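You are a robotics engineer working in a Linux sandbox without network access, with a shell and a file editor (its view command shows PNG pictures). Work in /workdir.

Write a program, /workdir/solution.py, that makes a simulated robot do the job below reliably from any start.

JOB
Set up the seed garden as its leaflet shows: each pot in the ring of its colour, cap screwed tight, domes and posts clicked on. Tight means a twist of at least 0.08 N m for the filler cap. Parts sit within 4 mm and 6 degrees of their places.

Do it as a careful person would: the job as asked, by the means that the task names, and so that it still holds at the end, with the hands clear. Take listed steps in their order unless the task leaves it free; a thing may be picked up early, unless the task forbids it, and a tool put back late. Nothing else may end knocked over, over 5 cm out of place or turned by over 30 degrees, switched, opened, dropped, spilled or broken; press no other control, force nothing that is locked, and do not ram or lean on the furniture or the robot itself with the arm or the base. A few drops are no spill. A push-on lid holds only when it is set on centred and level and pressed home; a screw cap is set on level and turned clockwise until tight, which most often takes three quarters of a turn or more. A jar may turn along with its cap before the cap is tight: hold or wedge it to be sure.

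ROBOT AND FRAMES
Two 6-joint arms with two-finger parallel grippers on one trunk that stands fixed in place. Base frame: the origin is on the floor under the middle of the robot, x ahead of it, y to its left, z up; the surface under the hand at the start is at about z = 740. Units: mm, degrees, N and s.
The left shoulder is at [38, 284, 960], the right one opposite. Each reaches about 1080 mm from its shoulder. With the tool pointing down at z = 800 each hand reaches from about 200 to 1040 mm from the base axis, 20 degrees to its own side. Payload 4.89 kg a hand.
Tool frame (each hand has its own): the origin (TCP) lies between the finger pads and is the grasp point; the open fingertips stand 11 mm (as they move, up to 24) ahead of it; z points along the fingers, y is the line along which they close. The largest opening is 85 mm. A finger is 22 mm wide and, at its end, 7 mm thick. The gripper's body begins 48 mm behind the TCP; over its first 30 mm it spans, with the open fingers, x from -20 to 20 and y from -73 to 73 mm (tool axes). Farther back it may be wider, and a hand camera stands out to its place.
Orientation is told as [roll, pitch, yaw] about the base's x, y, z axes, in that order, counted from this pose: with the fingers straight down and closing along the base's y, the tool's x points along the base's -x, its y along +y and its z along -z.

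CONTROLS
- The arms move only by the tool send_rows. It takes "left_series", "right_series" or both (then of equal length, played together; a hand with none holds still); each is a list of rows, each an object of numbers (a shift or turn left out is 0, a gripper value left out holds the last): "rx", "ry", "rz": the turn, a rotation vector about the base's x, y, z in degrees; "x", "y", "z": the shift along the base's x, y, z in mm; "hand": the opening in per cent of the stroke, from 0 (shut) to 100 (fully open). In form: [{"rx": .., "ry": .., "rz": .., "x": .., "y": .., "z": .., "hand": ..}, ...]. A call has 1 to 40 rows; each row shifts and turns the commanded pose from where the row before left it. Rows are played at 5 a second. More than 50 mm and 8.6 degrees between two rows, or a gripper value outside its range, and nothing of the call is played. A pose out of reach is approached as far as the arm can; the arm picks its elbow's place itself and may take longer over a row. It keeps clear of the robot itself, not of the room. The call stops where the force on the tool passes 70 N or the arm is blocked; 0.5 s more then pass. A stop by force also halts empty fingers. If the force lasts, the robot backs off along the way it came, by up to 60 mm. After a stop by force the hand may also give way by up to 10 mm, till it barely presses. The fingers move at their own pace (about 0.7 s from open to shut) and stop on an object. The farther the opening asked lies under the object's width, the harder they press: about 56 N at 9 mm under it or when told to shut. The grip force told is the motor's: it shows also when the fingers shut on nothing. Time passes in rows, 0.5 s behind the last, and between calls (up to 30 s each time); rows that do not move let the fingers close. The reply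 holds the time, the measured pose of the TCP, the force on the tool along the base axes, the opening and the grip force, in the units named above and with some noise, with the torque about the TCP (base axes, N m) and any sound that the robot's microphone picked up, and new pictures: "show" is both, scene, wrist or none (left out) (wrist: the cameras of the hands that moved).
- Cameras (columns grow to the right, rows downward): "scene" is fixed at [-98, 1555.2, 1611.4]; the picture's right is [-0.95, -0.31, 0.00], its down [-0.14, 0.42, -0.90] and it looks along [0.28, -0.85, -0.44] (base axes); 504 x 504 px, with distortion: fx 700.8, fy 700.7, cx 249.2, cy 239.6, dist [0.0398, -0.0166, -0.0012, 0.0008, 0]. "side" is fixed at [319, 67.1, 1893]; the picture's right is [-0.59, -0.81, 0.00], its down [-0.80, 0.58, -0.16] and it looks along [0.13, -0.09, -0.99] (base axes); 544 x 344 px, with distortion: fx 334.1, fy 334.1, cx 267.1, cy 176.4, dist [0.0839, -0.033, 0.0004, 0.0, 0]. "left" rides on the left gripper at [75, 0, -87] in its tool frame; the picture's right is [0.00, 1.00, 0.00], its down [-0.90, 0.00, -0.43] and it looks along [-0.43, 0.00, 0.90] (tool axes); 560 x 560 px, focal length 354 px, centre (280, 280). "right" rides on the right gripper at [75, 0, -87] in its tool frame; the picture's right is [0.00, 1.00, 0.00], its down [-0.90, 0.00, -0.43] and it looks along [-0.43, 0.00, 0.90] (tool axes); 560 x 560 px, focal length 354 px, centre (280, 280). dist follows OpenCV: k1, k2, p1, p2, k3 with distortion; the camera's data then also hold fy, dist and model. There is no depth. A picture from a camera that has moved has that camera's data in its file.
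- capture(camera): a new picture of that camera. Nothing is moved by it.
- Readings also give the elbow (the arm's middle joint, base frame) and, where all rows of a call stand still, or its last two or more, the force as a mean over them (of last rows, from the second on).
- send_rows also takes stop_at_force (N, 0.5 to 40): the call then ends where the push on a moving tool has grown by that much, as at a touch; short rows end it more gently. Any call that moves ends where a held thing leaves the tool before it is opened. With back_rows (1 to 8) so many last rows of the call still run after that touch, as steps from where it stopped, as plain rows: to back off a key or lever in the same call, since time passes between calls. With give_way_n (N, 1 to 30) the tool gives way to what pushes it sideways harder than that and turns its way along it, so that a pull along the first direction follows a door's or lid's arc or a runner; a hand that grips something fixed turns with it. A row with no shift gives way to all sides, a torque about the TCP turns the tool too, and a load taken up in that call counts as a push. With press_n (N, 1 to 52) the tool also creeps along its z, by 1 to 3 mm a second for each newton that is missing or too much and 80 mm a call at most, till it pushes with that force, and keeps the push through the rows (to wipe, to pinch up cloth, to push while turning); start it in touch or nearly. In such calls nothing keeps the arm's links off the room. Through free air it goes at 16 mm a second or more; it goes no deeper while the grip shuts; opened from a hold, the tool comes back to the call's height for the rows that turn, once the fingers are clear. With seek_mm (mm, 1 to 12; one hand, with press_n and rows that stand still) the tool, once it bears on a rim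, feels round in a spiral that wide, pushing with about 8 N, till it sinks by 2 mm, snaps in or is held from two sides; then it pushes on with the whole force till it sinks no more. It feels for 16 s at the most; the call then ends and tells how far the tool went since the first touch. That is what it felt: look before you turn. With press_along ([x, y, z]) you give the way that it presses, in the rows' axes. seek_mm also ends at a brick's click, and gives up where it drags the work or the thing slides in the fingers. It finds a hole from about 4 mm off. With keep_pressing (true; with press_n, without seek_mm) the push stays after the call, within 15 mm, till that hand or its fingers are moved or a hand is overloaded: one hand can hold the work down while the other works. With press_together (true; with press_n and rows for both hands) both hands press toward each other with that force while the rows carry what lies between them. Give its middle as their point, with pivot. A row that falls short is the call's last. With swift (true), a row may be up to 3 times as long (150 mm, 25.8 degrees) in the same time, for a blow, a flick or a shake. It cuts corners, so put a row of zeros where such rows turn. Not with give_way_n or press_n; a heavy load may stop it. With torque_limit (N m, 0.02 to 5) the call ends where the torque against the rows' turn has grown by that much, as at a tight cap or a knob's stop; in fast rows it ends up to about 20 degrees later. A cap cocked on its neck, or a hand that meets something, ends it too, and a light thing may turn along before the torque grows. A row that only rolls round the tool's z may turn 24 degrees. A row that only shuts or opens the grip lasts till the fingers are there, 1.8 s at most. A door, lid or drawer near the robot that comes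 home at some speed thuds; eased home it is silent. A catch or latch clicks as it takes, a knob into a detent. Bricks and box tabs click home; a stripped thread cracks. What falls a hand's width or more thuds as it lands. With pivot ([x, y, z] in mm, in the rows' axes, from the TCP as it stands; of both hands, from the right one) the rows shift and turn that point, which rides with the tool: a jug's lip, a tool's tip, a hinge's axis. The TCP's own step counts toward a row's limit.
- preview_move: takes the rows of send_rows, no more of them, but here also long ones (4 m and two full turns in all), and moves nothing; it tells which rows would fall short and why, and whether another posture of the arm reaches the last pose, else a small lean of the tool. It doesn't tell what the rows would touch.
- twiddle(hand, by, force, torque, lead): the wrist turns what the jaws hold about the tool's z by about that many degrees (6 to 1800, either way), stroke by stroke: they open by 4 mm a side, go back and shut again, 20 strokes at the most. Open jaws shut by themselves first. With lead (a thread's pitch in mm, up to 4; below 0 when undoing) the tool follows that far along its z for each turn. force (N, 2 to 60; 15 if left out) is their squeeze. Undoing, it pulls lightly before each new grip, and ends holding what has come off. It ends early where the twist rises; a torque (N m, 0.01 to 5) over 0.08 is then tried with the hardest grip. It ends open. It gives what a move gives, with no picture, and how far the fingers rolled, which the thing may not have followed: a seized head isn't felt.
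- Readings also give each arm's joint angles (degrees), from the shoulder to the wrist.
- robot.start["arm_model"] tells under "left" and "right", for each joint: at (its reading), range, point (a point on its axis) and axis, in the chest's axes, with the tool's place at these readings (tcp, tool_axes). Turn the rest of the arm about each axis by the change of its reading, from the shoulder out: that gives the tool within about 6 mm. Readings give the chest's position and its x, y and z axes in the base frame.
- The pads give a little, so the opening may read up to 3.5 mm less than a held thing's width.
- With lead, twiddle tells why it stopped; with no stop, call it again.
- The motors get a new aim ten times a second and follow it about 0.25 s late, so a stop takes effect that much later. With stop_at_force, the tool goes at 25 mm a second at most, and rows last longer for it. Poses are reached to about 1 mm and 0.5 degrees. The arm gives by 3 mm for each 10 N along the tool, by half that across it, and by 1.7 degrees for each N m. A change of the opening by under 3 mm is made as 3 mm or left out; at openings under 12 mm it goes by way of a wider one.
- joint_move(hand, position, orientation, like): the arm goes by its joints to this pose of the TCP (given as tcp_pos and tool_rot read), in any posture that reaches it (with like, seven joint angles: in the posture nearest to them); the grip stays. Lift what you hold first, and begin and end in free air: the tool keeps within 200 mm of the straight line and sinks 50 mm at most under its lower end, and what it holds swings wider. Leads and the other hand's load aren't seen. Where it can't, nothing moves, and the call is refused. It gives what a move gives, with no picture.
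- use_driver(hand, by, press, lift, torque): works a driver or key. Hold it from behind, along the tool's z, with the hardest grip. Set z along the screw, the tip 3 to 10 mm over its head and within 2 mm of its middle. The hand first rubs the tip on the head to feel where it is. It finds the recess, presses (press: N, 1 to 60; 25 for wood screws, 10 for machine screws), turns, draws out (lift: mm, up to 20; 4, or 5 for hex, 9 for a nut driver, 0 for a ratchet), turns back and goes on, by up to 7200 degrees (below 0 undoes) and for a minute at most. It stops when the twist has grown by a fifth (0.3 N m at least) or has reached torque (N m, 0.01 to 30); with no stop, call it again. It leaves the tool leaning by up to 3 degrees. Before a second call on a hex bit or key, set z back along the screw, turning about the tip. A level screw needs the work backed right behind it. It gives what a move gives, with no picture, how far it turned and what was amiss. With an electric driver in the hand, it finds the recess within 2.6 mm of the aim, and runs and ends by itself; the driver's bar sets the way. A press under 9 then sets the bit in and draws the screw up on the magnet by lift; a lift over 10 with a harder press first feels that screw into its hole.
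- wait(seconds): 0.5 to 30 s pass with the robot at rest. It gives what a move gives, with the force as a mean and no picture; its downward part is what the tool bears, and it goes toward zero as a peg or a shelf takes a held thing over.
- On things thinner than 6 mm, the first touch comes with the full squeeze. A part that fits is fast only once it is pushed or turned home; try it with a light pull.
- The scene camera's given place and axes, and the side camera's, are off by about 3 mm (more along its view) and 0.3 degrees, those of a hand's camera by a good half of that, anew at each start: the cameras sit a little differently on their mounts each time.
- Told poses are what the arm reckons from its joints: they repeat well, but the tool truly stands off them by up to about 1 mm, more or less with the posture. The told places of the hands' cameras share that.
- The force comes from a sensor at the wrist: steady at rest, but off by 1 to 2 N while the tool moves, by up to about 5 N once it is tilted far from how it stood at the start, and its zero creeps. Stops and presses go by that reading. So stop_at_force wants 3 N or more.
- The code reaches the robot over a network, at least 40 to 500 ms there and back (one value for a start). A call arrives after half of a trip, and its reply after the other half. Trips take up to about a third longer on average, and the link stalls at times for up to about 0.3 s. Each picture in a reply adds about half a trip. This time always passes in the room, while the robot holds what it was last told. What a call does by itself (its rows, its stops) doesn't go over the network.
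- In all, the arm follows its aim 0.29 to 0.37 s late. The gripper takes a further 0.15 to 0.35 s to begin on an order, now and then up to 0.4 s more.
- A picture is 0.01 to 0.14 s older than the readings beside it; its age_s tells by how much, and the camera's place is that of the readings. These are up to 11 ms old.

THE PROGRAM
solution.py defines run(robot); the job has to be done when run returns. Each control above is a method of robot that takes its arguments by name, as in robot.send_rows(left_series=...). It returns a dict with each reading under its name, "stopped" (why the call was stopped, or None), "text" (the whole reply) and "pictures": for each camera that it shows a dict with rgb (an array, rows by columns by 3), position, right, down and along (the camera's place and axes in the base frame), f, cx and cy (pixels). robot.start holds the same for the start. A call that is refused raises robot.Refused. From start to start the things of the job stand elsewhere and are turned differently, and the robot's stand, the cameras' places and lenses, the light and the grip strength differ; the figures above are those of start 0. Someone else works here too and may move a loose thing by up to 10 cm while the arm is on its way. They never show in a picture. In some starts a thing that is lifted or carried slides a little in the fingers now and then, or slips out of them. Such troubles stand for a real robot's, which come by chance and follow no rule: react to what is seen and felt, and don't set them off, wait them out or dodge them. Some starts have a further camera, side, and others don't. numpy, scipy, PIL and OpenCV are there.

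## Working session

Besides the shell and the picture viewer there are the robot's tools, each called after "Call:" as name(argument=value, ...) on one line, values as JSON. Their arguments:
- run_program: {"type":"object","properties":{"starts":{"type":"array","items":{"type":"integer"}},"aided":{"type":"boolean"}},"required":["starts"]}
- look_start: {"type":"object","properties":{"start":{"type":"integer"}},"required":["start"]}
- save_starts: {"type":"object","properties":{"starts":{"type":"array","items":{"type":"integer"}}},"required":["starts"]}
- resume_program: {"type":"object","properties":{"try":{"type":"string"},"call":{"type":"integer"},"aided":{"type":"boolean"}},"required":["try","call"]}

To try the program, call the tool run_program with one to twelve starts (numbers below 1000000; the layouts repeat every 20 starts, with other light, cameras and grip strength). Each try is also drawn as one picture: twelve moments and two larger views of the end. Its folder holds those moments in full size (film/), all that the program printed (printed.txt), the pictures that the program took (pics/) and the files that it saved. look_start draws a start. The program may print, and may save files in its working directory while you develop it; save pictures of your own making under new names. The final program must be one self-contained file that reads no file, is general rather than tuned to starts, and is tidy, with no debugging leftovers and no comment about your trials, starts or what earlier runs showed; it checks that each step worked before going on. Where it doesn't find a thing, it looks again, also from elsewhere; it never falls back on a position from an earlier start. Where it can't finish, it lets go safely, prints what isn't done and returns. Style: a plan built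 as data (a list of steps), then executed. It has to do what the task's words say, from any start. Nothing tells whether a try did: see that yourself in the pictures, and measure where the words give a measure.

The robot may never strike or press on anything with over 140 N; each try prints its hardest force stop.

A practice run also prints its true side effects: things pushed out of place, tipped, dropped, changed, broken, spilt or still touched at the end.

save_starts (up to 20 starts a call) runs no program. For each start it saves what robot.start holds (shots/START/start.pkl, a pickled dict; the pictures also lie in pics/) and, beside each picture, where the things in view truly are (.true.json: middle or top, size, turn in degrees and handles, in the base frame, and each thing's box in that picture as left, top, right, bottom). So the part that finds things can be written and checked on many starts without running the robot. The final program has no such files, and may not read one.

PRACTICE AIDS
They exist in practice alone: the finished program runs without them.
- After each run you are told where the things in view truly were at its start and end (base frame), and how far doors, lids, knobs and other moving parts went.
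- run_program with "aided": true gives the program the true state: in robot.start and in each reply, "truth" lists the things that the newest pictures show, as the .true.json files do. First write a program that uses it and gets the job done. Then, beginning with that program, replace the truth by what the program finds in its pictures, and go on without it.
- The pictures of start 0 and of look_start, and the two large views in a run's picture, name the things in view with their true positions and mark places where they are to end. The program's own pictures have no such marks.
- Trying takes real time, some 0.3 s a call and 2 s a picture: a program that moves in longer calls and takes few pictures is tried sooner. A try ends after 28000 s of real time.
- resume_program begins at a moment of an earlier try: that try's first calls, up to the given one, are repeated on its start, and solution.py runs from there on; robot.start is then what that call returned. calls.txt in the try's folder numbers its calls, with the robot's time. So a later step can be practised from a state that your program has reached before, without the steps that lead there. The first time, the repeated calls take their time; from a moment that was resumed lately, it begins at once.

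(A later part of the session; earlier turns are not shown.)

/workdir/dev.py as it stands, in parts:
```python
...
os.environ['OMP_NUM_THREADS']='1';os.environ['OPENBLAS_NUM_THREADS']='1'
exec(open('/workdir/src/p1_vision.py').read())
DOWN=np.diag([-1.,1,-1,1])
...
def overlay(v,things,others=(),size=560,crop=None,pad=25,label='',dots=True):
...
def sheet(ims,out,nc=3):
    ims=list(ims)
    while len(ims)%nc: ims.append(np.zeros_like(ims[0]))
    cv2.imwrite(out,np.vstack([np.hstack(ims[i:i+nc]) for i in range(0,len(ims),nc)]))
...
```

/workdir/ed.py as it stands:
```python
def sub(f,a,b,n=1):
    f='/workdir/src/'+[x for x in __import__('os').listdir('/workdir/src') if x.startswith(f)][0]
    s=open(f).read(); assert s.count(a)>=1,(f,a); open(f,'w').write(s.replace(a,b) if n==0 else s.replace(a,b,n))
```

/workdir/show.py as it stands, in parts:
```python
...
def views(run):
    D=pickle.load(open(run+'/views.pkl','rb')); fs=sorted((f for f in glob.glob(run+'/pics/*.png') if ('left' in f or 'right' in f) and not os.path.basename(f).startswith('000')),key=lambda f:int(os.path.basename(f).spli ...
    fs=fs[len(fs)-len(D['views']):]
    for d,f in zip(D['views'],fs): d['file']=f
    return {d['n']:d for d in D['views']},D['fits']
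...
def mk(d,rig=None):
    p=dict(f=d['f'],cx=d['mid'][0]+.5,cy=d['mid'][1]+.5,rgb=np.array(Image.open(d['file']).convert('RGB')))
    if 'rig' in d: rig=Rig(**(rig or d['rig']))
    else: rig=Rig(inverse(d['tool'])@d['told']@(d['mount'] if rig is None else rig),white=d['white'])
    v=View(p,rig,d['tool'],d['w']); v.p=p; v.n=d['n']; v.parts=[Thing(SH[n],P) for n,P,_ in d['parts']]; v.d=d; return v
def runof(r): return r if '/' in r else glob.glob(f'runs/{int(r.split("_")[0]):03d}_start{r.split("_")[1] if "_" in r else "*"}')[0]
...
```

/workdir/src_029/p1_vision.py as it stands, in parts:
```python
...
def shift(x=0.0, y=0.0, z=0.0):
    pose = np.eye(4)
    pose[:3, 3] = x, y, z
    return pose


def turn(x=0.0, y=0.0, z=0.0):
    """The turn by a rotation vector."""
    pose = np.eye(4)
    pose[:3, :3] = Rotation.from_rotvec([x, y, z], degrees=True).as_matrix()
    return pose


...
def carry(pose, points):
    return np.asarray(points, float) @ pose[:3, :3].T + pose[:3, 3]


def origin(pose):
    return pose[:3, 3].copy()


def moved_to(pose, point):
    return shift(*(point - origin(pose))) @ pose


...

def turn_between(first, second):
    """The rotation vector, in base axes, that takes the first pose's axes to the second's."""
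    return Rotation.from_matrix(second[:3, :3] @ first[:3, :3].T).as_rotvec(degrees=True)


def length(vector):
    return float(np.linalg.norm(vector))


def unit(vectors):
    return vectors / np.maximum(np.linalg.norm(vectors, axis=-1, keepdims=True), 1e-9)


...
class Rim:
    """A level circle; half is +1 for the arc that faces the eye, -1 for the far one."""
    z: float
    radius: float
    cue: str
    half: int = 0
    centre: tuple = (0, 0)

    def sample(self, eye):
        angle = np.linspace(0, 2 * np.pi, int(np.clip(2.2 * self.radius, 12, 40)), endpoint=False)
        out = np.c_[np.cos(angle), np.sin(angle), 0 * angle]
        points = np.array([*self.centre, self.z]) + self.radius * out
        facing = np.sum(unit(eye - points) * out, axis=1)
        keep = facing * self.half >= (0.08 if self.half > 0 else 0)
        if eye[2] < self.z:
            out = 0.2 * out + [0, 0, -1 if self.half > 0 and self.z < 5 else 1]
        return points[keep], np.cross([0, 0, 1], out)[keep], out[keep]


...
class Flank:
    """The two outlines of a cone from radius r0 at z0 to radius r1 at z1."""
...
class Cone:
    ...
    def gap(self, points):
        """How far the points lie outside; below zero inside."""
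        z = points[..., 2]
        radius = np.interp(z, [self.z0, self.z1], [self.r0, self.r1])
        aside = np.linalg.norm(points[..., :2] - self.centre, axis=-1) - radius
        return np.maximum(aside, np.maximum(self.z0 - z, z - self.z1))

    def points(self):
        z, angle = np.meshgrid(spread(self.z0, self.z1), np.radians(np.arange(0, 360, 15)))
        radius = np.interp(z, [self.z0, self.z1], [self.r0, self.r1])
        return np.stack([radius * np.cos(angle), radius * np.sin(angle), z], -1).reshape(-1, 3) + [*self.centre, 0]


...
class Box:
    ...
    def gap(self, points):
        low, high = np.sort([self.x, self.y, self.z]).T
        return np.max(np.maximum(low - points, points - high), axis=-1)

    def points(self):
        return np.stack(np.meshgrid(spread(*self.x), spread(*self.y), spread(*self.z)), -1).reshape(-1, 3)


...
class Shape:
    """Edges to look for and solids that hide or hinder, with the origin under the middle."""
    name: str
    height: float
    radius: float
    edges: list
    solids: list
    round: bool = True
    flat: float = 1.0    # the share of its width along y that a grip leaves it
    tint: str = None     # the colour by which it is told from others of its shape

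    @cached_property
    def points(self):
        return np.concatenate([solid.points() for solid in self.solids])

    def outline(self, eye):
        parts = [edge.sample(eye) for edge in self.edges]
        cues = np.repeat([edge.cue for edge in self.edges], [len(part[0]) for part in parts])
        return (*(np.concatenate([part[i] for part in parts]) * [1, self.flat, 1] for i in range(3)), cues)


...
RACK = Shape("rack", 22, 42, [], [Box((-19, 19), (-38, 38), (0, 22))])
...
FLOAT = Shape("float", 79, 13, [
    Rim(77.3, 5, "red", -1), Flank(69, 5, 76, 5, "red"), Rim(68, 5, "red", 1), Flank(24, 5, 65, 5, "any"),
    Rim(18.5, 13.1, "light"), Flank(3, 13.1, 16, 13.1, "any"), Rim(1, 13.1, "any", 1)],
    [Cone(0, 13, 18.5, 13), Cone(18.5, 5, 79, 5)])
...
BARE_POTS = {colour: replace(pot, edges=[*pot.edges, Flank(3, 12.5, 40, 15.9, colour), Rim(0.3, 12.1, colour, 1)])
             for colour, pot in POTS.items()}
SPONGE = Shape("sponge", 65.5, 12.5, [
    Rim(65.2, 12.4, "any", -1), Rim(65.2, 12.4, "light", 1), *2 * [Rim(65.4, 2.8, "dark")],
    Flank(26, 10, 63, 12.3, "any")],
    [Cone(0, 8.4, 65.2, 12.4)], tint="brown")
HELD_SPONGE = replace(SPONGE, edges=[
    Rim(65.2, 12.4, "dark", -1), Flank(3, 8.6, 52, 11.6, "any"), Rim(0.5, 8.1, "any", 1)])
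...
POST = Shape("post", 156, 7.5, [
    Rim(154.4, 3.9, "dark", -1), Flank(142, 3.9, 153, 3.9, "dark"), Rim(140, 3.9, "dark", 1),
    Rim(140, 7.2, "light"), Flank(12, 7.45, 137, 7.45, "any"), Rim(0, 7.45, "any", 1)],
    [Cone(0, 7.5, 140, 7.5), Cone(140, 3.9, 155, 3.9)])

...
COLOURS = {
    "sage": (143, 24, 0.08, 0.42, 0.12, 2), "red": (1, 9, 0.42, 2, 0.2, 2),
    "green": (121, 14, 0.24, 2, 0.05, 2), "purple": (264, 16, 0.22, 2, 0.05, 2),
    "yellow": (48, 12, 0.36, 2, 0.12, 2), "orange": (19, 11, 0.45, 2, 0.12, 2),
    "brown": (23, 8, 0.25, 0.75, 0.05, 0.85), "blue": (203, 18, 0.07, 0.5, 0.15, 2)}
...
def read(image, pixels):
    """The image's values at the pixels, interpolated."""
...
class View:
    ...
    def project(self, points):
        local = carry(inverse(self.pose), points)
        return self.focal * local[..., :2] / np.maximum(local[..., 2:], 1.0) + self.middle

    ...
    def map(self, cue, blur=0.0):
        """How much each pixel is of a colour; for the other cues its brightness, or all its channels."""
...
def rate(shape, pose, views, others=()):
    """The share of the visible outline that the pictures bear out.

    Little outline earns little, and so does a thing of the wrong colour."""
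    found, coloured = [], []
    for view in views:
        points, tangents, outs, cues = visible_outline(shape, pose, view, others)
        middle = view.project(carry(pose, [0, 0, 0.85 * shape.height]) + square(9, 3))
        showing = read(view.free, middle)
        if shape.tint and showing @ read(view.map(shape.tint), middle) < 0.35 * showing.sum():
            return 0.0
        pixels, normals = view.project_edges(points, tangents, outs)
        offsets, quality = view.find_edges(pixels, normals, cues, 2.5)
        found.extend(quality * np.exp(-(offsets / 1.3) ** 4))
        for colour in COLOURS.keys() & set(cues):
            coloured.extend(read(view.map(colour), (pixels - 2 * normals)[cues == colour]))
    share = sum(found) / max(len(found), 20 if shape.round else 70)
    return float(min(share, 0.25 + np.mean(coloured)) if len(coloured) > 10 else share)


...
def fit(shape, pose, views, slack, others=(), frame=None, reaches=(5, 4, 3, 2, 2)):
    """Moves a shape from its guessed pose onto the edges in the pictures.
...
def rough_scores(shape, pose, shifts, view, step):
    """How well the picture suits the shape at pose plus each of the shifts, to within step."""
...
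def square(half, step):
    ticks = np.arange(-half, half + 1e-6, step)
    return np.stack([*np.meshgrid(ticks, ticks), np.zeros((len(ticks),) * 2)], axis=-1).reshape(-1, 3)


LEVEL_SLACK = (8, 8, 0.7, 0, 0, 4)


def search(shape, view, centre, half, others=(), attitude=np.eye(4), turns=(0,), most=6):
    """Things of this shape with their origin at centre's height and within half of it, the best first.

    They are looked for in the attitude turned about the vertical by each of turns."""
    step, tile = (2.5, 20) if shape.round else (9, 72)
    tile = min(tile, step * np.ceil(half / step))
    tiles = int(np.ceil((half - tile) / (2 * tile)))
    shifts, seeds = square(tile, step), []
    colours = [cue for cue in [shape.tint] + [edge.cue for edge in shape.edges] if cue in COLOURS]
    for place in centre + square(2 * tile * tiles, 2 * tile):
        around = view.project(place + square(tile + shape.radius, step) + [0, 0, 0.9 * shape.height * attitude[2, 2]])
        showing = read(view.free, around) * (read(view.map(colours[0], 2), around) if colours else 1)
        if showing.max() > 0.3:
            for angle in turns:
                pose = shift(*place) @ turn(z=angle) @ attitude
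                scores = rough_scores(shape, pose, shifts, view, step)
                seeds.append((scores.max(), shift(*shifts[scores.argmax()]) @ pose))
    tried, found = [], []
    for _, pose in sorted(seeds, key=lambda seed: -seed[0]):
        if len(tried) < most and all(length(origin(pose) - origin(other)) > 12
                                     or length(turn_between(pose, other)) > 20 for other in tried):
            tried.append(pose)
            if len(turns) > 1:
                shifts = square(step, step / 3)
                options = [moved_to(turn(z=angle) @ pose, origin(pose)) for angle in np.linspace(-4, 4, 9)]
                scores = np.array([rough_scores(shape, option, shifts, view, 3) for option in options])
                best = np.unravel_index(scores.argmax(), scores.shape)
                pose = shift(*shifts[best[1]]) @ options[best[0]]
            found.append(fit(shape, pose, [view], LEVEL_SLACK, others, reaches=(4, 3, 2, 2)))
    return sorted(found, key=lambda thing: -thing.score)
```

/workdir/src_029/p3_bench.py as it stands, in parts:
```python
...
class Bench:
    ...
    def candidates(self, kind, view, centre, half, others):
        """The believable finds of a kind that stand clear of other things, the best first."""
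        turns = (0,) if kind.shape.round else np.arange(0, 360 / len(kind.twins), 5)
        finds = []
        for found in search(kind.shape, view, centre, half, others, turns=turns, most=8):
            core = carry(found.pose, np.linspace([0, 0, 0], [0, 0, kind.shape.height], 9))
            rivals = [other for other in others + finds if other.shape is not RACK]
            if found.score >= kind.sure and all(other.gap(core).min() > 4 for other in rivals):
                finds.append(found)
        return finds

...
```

```bash
cd /workdir && cat > /tmp/e.py <<'EOF'
from ed import sub
sub('p1','''def turn_between(first, second):''','''def tilt_of(pose):
    return float(np.degrees(np.arccos(np.clip(pose[2, 2], -1, 1))))


def turn_between(first, second):''')
sub('p1','''    def outline(self, eye):''','''    @cached_property
    def crown(self):
        """Points just inside its upper end, where its colour shows from any side."""
        return self.points[self.points[:, 2] > 0.7 * self.height] * [0.85, 0.85, 1]

    def outline(self, eye):''')
sub('p1','''        middle = view.project(carry(pose, [0, 0, 0.85 * shape.height]) + square(9, 3))
        showing = read(view.free, middle)
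        if shape.tint and showing @ read(view.map(shape.tint), middle) < 0.35 * showing.sum():''','''        crown = view.project(carry(pose, shape.crown))
        showing = read(view.free, crown)
        if shape.tint and showing @ read(view.map(shape.tint), crown) < 0.45 * showing.sum():''')
s=open('src/p1_vision.py').read()
i=s.index('LEVEL_SLACK = ')
s=s[:i]+'''LEVEL_SLACK = (8, 8, 0.7, 0, 0, 4)
FREE_SLACK = (8, 8, 8, 8, 8, 8)


def search(shape, view, centre, half, others=(), turns=(0,), tilt=0, most=8):
    """Things of this shape that rest at centre's height and within half of it, the best first.

    They are looked for with that tilt, and turned about the vertical by each of turns."""
    step, tile = (5 if tilt else 2.5, 20) if shape.round else (9, 72)
    top = carry(turn(y=tilt), [0, 0, 0.9 * shape.height])
    attitude = shift(-top[0], 0, -carry(turn(y=tilt), shape.points)[:, 2].min()) @ turn(y=tilt)
    shifts, seeds = square(tile, step), []
    colours = [cue for cue in [shape.tint] + [edge.cue for edge in shape.edges] if cue in COLOURS]
    for place in centre + square(2 * tile * np.ceil((half - tile) / (2 * tile)), 2 * tile):
        around = view.project(place + square(tile + shape.radius, step) + [0, 0, top[2] + attitude[2, 3]])
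        showing = read(view.free, around) * (read(view.map(colours[0], 2), around) if colours else 1)
        if showing.max() > 0.3:
            for angle in turns:
                pose = shift(*place) @ turn(z=angle) @ attitude
                scores = rough_scores(shape, pose, shifts, view, step)
                seeds.append((scores.max(), shift(*shifts[scores.argmax()]) @ pose))
    tried, found = [], []
    for _, pose in sorted(seeds, key=lambda seed: -seed[0]):
        if len(tried) < most and all(length(origin(pose) - origin(other)) > 12
                                     or length(turn_between(pose, other)) > 20 for other in tried):
            tried.append(pose)
            if len(turns) > 1:
                shifts = square(step, step / 3)
                options = [moved_to(turn(z=angle) @ pose, origin(pose)) for angle in np.linspace(-4, 4, 9)]
                scores = np.array([rough_scores(shape, option, shifts, view, 3) for option in options])
                best = np.unravel_index(scores.argmax(), scores.shape)
                pose = shift(*shifts[best[1]]) @ options[best[0]]
            found.append(fit(shape, pose, [view], FREE_SLACK if tilt else LEVEL_SLACK, others, reaches=(4, 3, 2, 2)))
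    return sorted(found, key=lambda thing: -thing.score)
'''
open('src/p1_vision.py','w').write(s)
sub('p3','search(kind.shape, view, centre, half, others, turns=turns, most=8)','search(kind.shape, view, centre, half, others, turns)')
EOF
PYTHONPATH=. python3 /tmp/e.py
cat > t5.py <<'EOF'
from show import *
from multiprocessing import Pool
CASES=[('30_14',45,48,'float',FLOAT),('30_14',79,82,'post 1',POST),('30_14',128,131,'orange pot',BARE_POTS['orange']),('30_14',154,157,'green pot',BARE_POTS['green']),
 ('30_14',188,191,'sponge 2',HELD_SPONGE),('30_14',205,208,'sponge 3',HELD_SPONGE),('29_14',292,313,'green pot',BARE_POTS['green']),('30_14',140,134,'yellow pot',BARE_POTS['yellow'])]
def one(c):
    r,a,b,name,shape=c; V,F=views(runof(r)); v,w=mk(V[a]),mk(V[b]); t0=time.time()
    me=[P for n,P,nm in V[a]['parts'] if nm==name][0]
    oth=[t for t,(n,P,nm) in zip(v.parts,V[a]['parts']) if nm!=name]; solid=[t for t in oth if t.shape is not RACK]
    finds=[];txt=name
    for tilt in (25,60,88):
        f=search(shape,v,np.r_[origin(me)[:2],750.5],160,solid,np.arange(0,360,6 if tilt>40 else 20),tilt); finds+=f
        txt+=f' | {tilt}: '+' '.join(f'{t.score:.2f}@{tilt_of(t.pose):.0f}' for t in f[:3])
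    best=max(finds,key=lambda t:t.score); ray=unit(origin(v.pose)-origin(best.pose))
    two=max((fit(shape,shift(*d*ray)@best.pose,[v,w],FREE_SLACK,oth,reaches=(6,5,3,2,2)) for d in range(-24,37,12)),key=lambda t:t.score)
    mid=carry(two.pose,[0,0,shape.height/2])
    txt+=f' || two {two.score:.2f} {[round(rate(shape,two.pose,[x],oth),2) for x in (v,w)]} mid {mid.round(0)} tilt {tilt_of(two.pose):.0f} low {two.points[:,2].min():.0f} {time.time()-t0:.0f}s'
    return txt,[overlay(x,[two],oth,380,True,label=f'{x.n} {name}') for x in (v,w)]
if __name__=='__main__':
    R=Pool(4).map(one,CASES); print('\n'.join(r[0] for r in R)); sheet(sum((r[1] for r in R),[]),'t.png',4)
EOF
python3 t5.py
```

```text
float | 25: 0.43@22 0.34@27 0.25@18 | 60: 0.80@72 0.35@58 0.25@67 | 88: 0.64@83 0.46@89 0.33@86 || two 0.76 [0.76, 0.75] mid [565. 201. 763.] tilt 76 low 740 7s
post 1 | 25: 0.73@25 0.49@21 0.48@25 | 60: 0.46@65 0.40@70 0.31@61 | 88: 0.60@93 0.47@79 0.33@89 || two 0.46 [0.73, 0.3] mid [511. 201. 852.] tilt 25 low 779 67s
orange pot | 25: 0.84@30 0.83@30 0.83@30 | 60: 0.44@49 0.33@60 0.32@59 | 88: 0.30@90 0.30@86 0.25@86 || two 0.85 [0.83, 0.88] mid [ 447. -207.  787.] tilt 29 low 755 44s
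green pot | 25: 0.30@28 0.29@27 0.25@24 | 60: 0.42@64 0.30@59 0.25@60 | 88: 0.27@90 0.25@89 0.15@88 || two 0.43 [0.47, 0.39] mid [ 533. -213.  780.] tilt 80 low 762 28s
sponge 2 | 25: 0.57@27 0.55@20 0.39@28 | 60: 0.00@60 0.00@65 0.00@56 | 88: 0.00@88 0.00@93 0.00@85 || two 0.52 [0.55, 0.5] mid [ 592. -291.  758.] tilt 29 low 725 32s
sponge 3 | 25: 0.00@25 0.00@25 0.00@32 | 60: 0.61@57 0.47@58 0.45@60 | 88: 0.78@83 0.40@85 0.00@93 || two 0.63 [0.54, 0.7] mid [ 601. -247.  782.] tilt 79 low 768 24s
green pot | 25: 0.80@19 0.80@19 0.79@19 | 60: 0.37@53 0.37@51 0.33@51 | 88: 0.28@96 0.28@85 0.23@88 || two 0.81 [0.79, 0.82] mid [ 508. -206.  782.] tilt 18 low 750 17s
yellow pot | 25: 0.72@9 0.72@8 0.63@9 | 60: 0.28@64 0.26@54 0.25@55 | 88: 0.27@93 0.26@96 0.26@92 || two 0.72 [0.63, 0.79] mid [ 588. -206.  783.] tilt 1 low 753 19s
```

View /workdir/t.png

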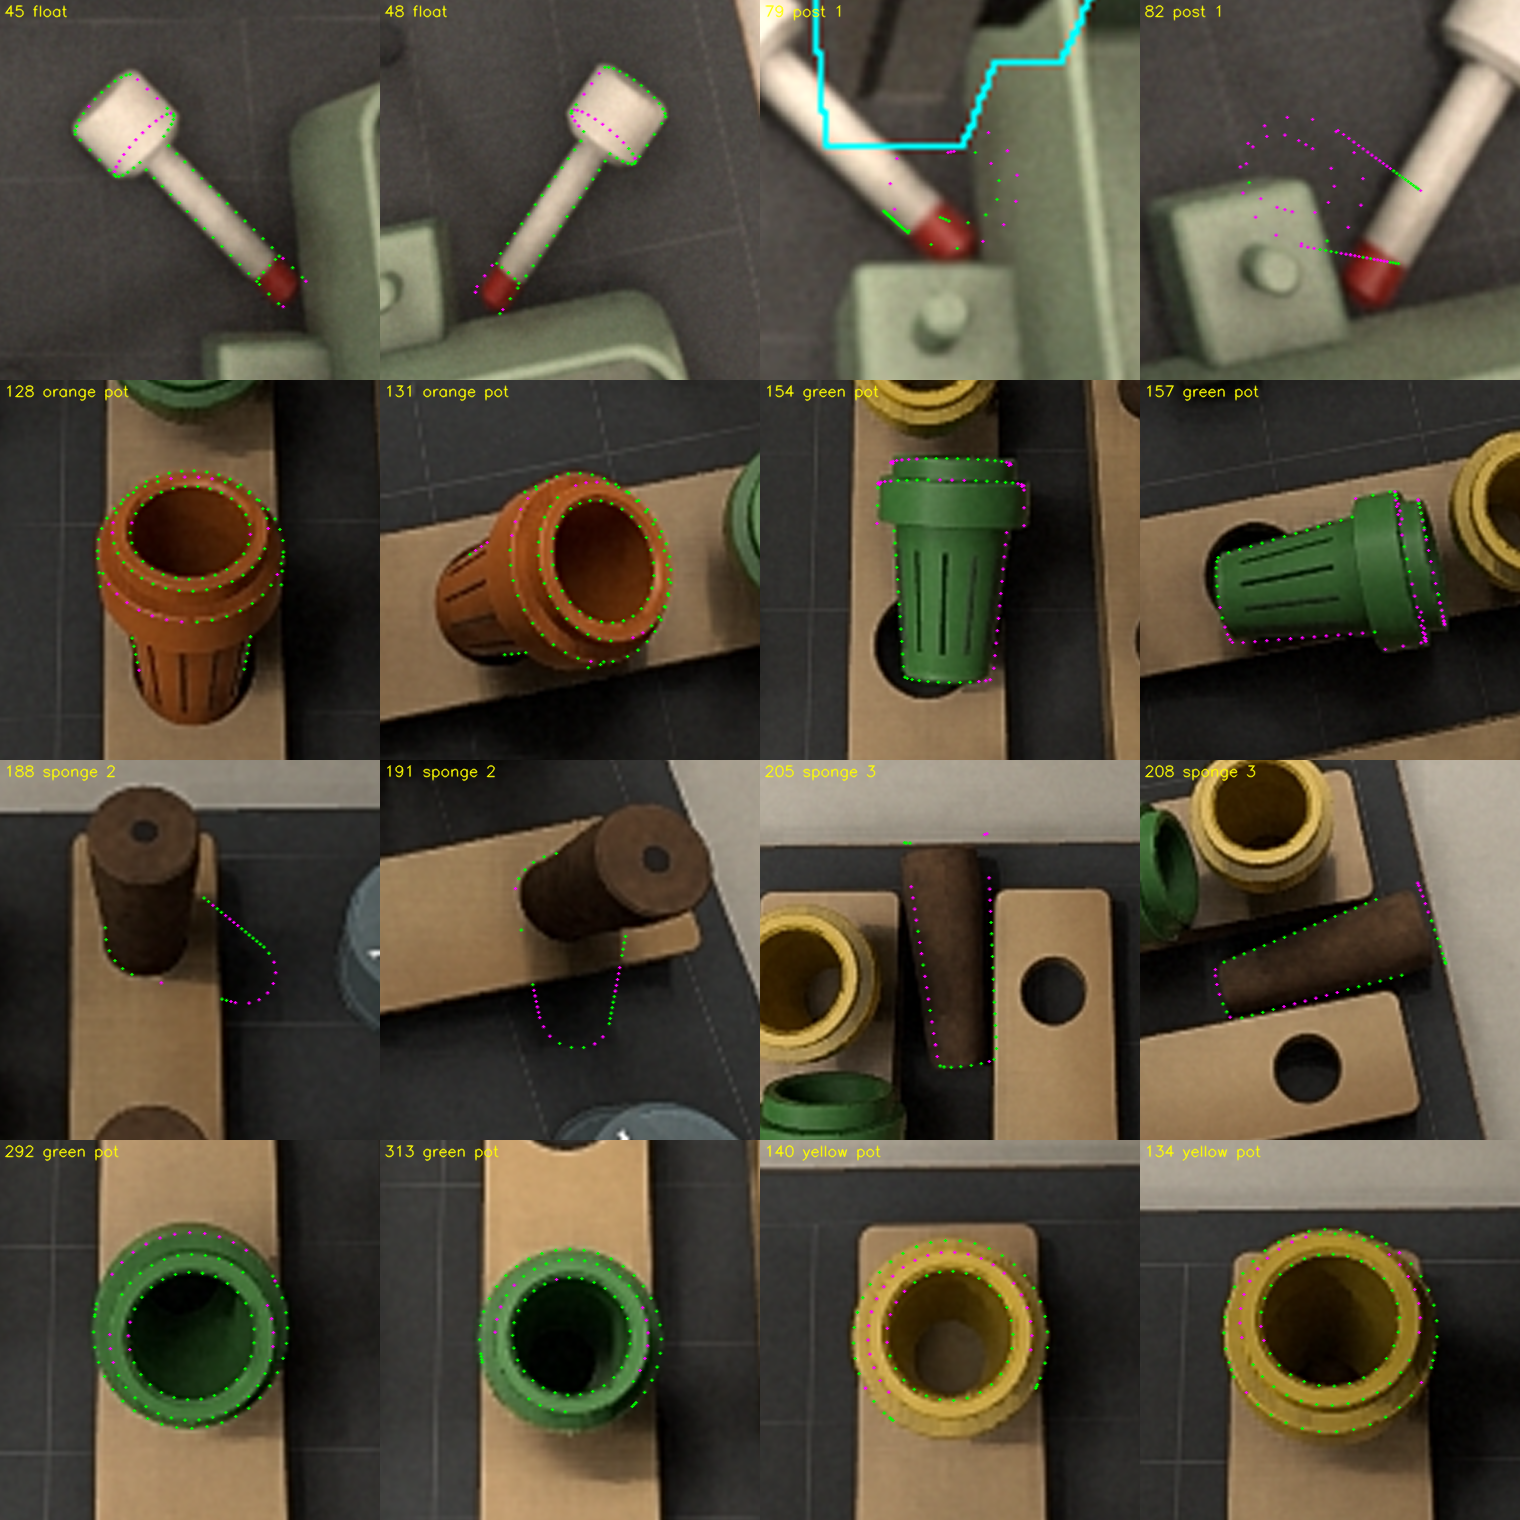

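```bash
cd /workdir && cat > /tmp/e.py <<'EOF'
from ed import sub
sub('p1','''@dataclass
class Cone:''','''@dataclass
class Contour:
    """The silhouette of a stack of cones, from whichever side it is seen."""
    cones: list
    cue: str

    def sample(self, eye):
        parts = [Flank(cone.z0, cone.r0, cone.z1, cone.r1, self.cue).sample(eye) for cone in self.cones]
        for cone in self.cones:
            for z, radius, face in ((cone.z0, cone.r0, -1), (cone.z1, cone.r1, 1)):
                points, tangents, outs = Rim(z, radius, self.cue).sample(eye)
                parts.append((points, tangents, 0.3 * outs + [0, 0, face]))
        points, tangents, outs = map(np.concatenate, zip(*parts))
        rays = points[:, None] + np.arange(-40, 41, 2)[:, None] * unit(eye - points)[:, None]
        grazing = np.min([cone.gap(rays + 0.4 * outs[:, None]) for cone in self.cones], axis=(0, 2)) > 0
        return points[grazing], tangents[grazing], outs[grazing]


@dataclass
class Cone:''')
sub('p1','''        if eye[2] < self.z:
            out = 0.2 * out + [0, 0, -1 if self.half > 0 and self.z < 5 else 1]
''','')
sub('p1','''    def outline(self, eye):''','''    @cached_property
    def resting_tilt(self):
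        """The tilt at which it lies on its side."""
        heights = {tilt: carry(turn(y=tilt), self.points)[:, 2] for tilt in range(70, 111)}
        return min(heights, key=lambda tilt: heights[tilt].mean() - heights[tilt].min())

    def lying(self):
        return replace(self, edges=[Contour(self.solids, self.tint or "any")], round=False)

    def outline(self, eye):''')
sub('p1','FREE_SLACK = (8, 8, 8, 8, 8, 8)','FREE_SLACK = (8, 8, 2, 2, 2, 4)')
sub('p1','step, tile = (5 if tilt else 2.5, 20) if shape.round else (9, 72)','step, tile = (6, 30) if tilt else (2.5, 20) if shape.round else (9, 72)')
EOF
PYTHONPATH=. python3 /tmp/e.py
cat > t5.py <<'EOF'
from show import *
from multiprocessing import Pool
CASES=[('30_14',45,48,'float',FLOAT),('30_14',79,82,'post 1',POST),('30_14',82,79,'post 1',POST),('30_14',154,157,'green pot',BARE_POTS['green']),
 ('30_14',188,191,'sponge 2',SPONGE),('30_14',205,208,'sponge 3',SPONGE),('30_14',128,131,'orange pot',BARE_POTS['orange']),('29_14',292,313,'green pot',BARE_POTS['green'])]
def one(c):
    r,a,b,name,shape=c; V,F=views(runof(r)); v,w=mk(V[a]),mk(V[b]); t0=time.time()
    me=[P for n,P,nm in V[a]['parts'] if nm==name][0]
    oth=[t for t,(n,P,nm) in zip(v.parts,V[a]['parts']) if nm!=name]; solid=[t for t in oth if t.shape is not RACK]
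    finds=[];txt=name; L=shape.lying()
    for sh,tilt,z,da in [(L,shape.resting_tilt,0,6),(L,shape.resting_tilt,20,6)]+[(shape,20,0,20)]*('pot' in name or 'spo' in name):
        f=search(sh,v,np.r_[origin(me)[:2],750.5+z],160,solid,np.arange(0,360,da),tilt)
        f=[t for t in f if all(o.gap(carry(t.pose,np.linspace([0,0,0],[0,0,sh.height],9))).min()>2 for o in solid)]; finds+=f
        txt+=f' | {tilt}/{z}: '+' '.join(f'{t.score:.2f}@{tilt_of(t.pose):.0f}' for t in f[:3])
    best=max(finds,key=lambda t:t.score); ray=unit(origin(v.pose)-origin(best.pose)); shape=best.shape
    two=max((fit(shape,shift(*d*ray)@best.pose,[v,w],FREE_SLACK,solid,reaches=(6,5,3,2,2)) for d in range(-24,25,12)),key=lambda t:t.score)
    mid=carry(two.pose,[0,0,shape.height/2])
    txt+=f' || two {two.score:.2f} {[round(rate(shape,two.pose,[x],oth),2) for x in (v,w)]} mid {mid.round(0)} tilt {tilt_of(two.pose):.0f} low {two.points[:,2].min():.0f} {time.time()-t0:.0f}s'
    return txt,[overlay(x,[two],oth,300,True,label=f'{x.n} {name}') for x in (v,w)]
if __name__=='__main__':
    R=Pool(4).map(one,CASES); print('\n'.join(r[0] for r in R)); sheet(sum((r[1] for r in R[:6]),[]),'t.png',4)
EOF
python3 t5.py
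```

```text
float | 97/0: 0.90@99 0.70@97 0.54@97 | 97/20: 0.76@96 0.61@97 0.51@97 || two 0.90 [0.9, 0.9] mid [565. 200. 761.] tilt 99 low 750 29s
post 1 | 90/0: 0.52@91 0.50@90 0.47@90 | 90/20: 0.45@89 0.45@91 0.35@90 || two 0.69 [0.5, 0.19] mid [554. 451. 748.] tilt 90 low 740 26s
post 1 | 90/0: 0.72@90 0.70@89 0.69@90 | 90/20: 0.71@91 0.67@90 0.45@91 || two 0.54 [0.66, 0.43] mid [322. 352. 773.] tilt 93 low 762 31s
green pot | 78/0: 0.44@79 0.35@78 0.32@78 | 78/20: 0.40@78 0.29@78 0.26@78 | 20/0: 0.26@20 0.26@18 0.23@20 || two 0.39 [0.36, 0.42] mid [ 533. -213.  779.] tilt 80 low 761 16s
sponge 2 | 86/0: 0.80@86 0.56@86 0.27@86 | 86/20: 0.57@86 0.56@86 0.30@86 | 20/0: 0.00@20 0.00@20 0.00@19 || two 0.78 [0.8, 0.7] mid [ 457. -320.  761.] tilt 86 low 750 13s
sponge 3 | 86/0: 0.70@85 0.49@86 0.47@85 | 86/20: 0.56@87 0.41@86 0.39@86 | 20/0: 0.00@19 0.00@20 0.00@20 || two 0.72 [0.71, 0.7] mid [ 601. -243.  761.] tilt 86 low 751 8s
orange pot | 78/0: 0.26@78 0.26@78 0.26@78 | 78/20: 0.32@77 0.29@78 0.24@78 | 20/0: 0.68@25 0.64@24 0.44@19 || two 0.86 [0.84, 0.88] mid [ 447. -207.  789.] tilt 30 low 757 14s
green pot | 78/0: 0.36@78 0.33@78 0.31@78 | 78/20: 0.38@76 0.35@78 0.33@77 | 20/0: 0.79@19 0.79@19 0.52@18 || two 0.79 [0.76, 0.82] mid [ 508. -206.  782.] tilt 18 low 750 9s
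```

View /workdir/t.png

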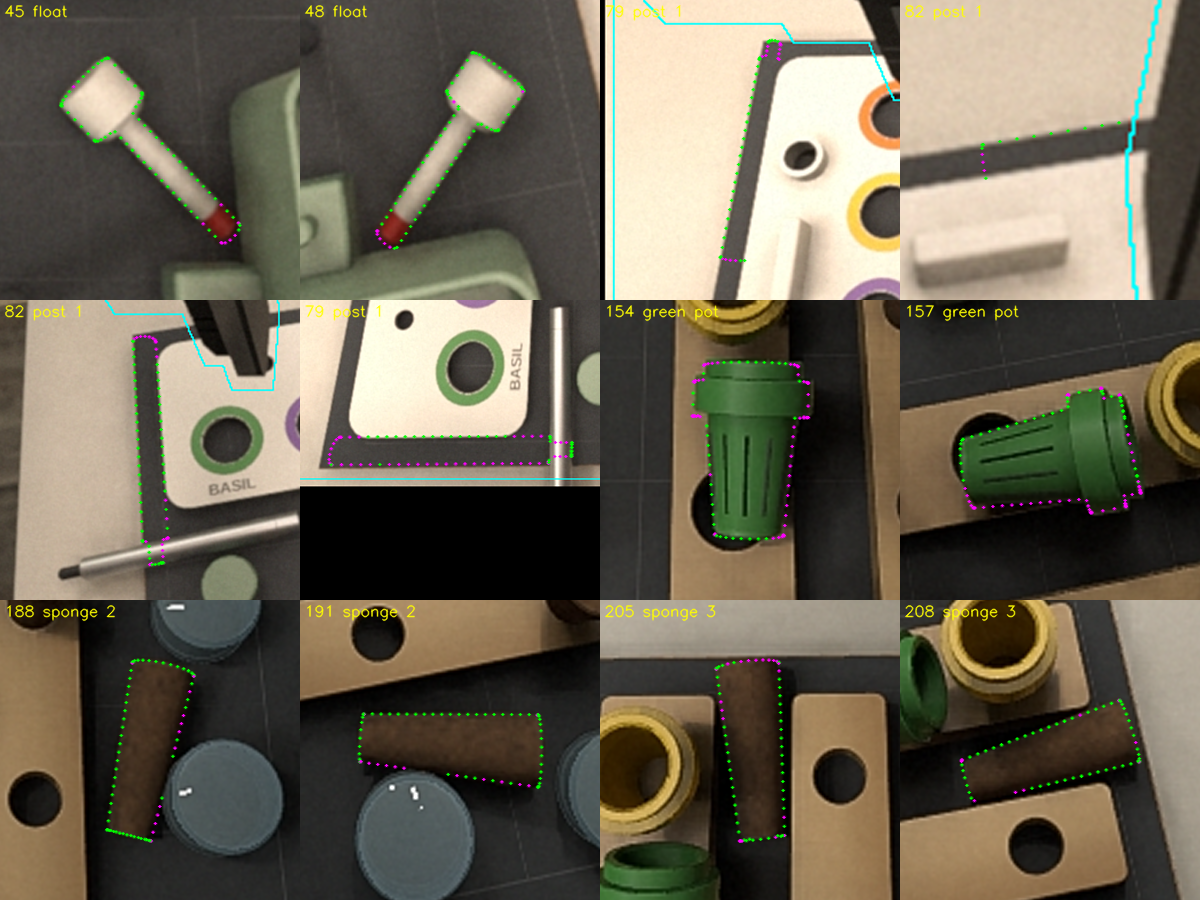

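```bash
cd /workdir && cat > /tmp/e.py <<'EOF'
from ed import sub
s=open('src/p1_vision.py').read()
i=s.index('@dataclass\nclass Contour'); j=s.index('@dataclass\nclass Cone:')
s=s[:i]+s[j:]
s=s.replace('''@dataclass
class Box:''','''@dataclass
class Contour:
    """One cone's share in the silhouette of a stack of them, from whichever side it is seen."""
    cone: Cone
    stack: list
    cue: str

    def sample(self, eye):
        cone = self.cone
        parts = [Flank(cone.z0, cone.r0, cone.z1, cone.r1, self.cue).sample(eye)]
        for z, radius, face in ((cone.z0, cone.r0, -1), (cone.z1, cone.r1, 1)):
            points, tangents, outs = Rim(z, radius, self.cue).sample(eye)
            parts.append((points, tangents, 0.3 * outs + [0, 0, face]))
        points, tangents, outs = map(np.concatenate, zip(*parts))
        rays = (points + 0.4 * outs)[:, None] + np.arange(-40, 41, 2)[:, None] * unit(eye - points)[:, None]
        grazing = np.min([other.gap(rays) for other in self.stack], axis=(0, 2)) > 0
        return points[grazing], tangents[grazing], outs[grazing]


@dataclass
class Box:''')
open('src/p1_vision.py','w').write(s)
sub('p1','''    centre: tuple = (0, 0)

    def gap(self, points):
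        """How far''','''    centre: tuple = (0, 0)
    cue: str = "light"

    def gap(self, points):
        """How far''')
sub('p1','''        return replace(self, edges=[Contour(self.solids, self.tint or "any")], round=False)''','''        edges = [Contour(cone, self.solids, self.tint or cone.cue) for cone in self.solids]
        return replace(self, edges=edges, round=False)''')
sub('p1','Cone(140, 3.9, 155, 3.9)]','Cone(140, 3.9, 155, 3.9, cue="dark")]')
EOF
PYTHONPATH=. python3 /tmp/e.py
cat > t7.py <<'EOF'
from show import *
from scipy.optimize import minimize
V,F=views(runof('30_14')); vs=[mk(V[n]) for n in (154,157,188,191)]; L=BARE_POTS['green'].lying()
def P(x): return shift(*x[:3])@turn(z=x[3])@turn(y=x[4])@shift(z=-29.6)
best=max((fit(L,P([533,-213,783,h,74]),vs,(1,1,1,2,2,4),reaches=(4,3,2,2)) for h in range(-20,21,5)),key=lambda t:t.score)
print(best.score,carry(best.pose,[0,0,29.6]).round(1),tilt_of(best.pose),[round(rate(L,best.pose,[v]),2) for v in vs])
sheet([overlay(v,[best],[],500,True) for v in vs[:2]],'t.png',2)
EOF
python3 t7.py; sed -i "s/^CASES=\[/CASES=[/; s/R=Pool(4).map(one,CASES)/R=Pool(4).map(one,CASES[:3])/; s/'t.png',4/'t1.png',6/" t5.py; python3 t5.py
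```

```text
0.4133512548578157 [ 533.4 -212.8  783.1] 74.36155976128286 [0.46, 0.36, 0.36, 0.46]
float | 97/0: 0.88@100 0.40@96 | 97/20: 0.70@97 0.43@97 0.40@97 || two 0.85 [0.85, 0.85] mid [565. 200. 760.] tilt 100 low 749 18s
post 1 | 90/0:  | 90/20: 0.48@90 0.42@90 0.38@90 || two 0.43 [0.42, 0.44] mid [434. 316. 767.] tilt 90 low 760 17s
post 1 | 90/0: 0.37@91 | 90/20: 0.40@90 0.39@91 0.38@89 || two 0.38 [0.36, 0.23] mid [538. 315. 778.] tilt 90 low 770 18s
```

View /workdir/t.png

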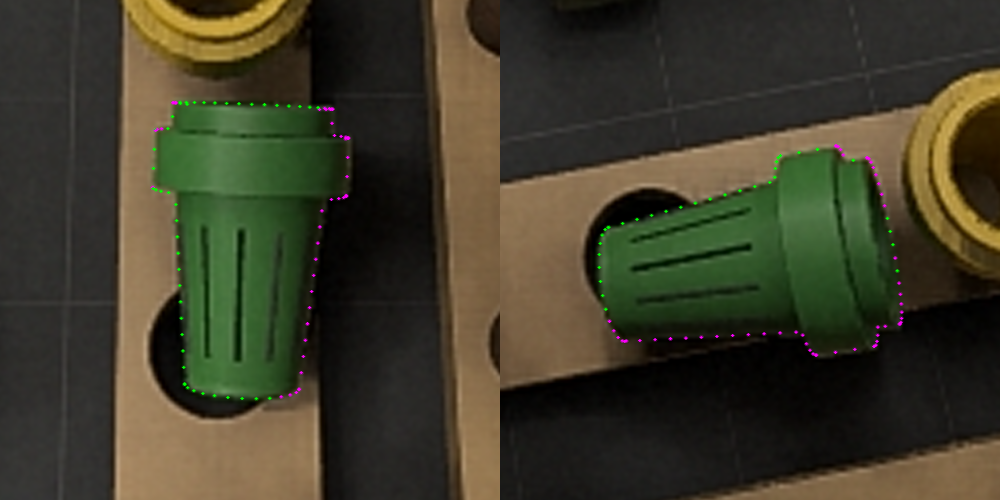

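```bash
cd /workdir && cat > /tmp/e.py <<'EOF'
from ed import sub
sub('p1','''        edges = [Contour(cone, self.solids, self.tint or cone.cue) for cone in self.solids]''','''        edges = [Contour(cone, self.solids, cue) for cone in self.solids for cue in (self.tint or cone.cue, "any")]''')
sub('p1','''    top = carry(turn(y=tilt), [0, 0, 0.9 * shape.height])
    attitude = shift(-top[0], 0, -carry(turn(y=tilt), shape.points)[:, 2].min()) @ turn(y=tilt)
''','''    leant = carry(turn(y=tilt), shape.points)
    attitude = shift(-leant[:, 0].mean() * bool(tilt), 0, -leant[:, 2].min()) @ turn(y=tilt)
''')
sub('p1','[0, 0, top[2] + attitude[2, 3]])','[0, 0, 0.9 * np.ptp(leant[:, 2])])')
EOF
PYTHONPATH=. python3 /tmp/e.py; sed -i "s/CASES\[:3\]/CASES[:6]/; s/'t1.png',6/'t1.png',4/" t5.py; python3 t5.py
```

```text
float | 97/0: 0.94@101 0.50@97 | 97/20: 0.73@97 0.58@95 0.26@97 || two 0.90 [0.92, 0.89] mid [565. 200. 755.] tilt 101 low 742 53s
post 1 | 90/0:  | 90/20: 0.39@91 0.29@91 0.29@90 || two 0.43 [0.42, 0.47] mid [395. 120. 764.] tilt 91 low 755 52s
post 1 | 90/0: 0.50@91 0.28@91 | 90/20: 0.41@91 0.39@91 0.39@89 || two 0.62 [0.48, 0.81] mid [334. 287. 732.] tilt 92 low 722 55s
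green pot | 78/0: 0.58@79 0.45@78 0.39@77 | 78/20: 0.66@76 0.35@78 0.33@78 | 20/0: 0.28@20 0.26@18 0.22@19 || two 0.67 [0.71, 0.59] mid [ 534. -213.  782.] tilt 75 low 762 31s
sponge 2 | 86/0: 0.81@86 0.70@86 0.39@86 | 86/20: 0.61@86 0.57@85 0.43@86 | 20/0: 0.00@20 0.00@19 0.00@20 || two 0.80 [0.82, 0.78] mid [ 457. -320.  761.] tilt 86 low 750 24s
sponge 3 | 86/0: 0.74@85 0.58@85 0.57@85 | 86/20: 0.66@87 0.44@87 0.33@86 | 20/0: 0.00@19 0.00@20 0.00@19 || two 0.76 [0.75, 0.84] mid [ 601. -242.  757.] tilt 84 low 745 10s
```

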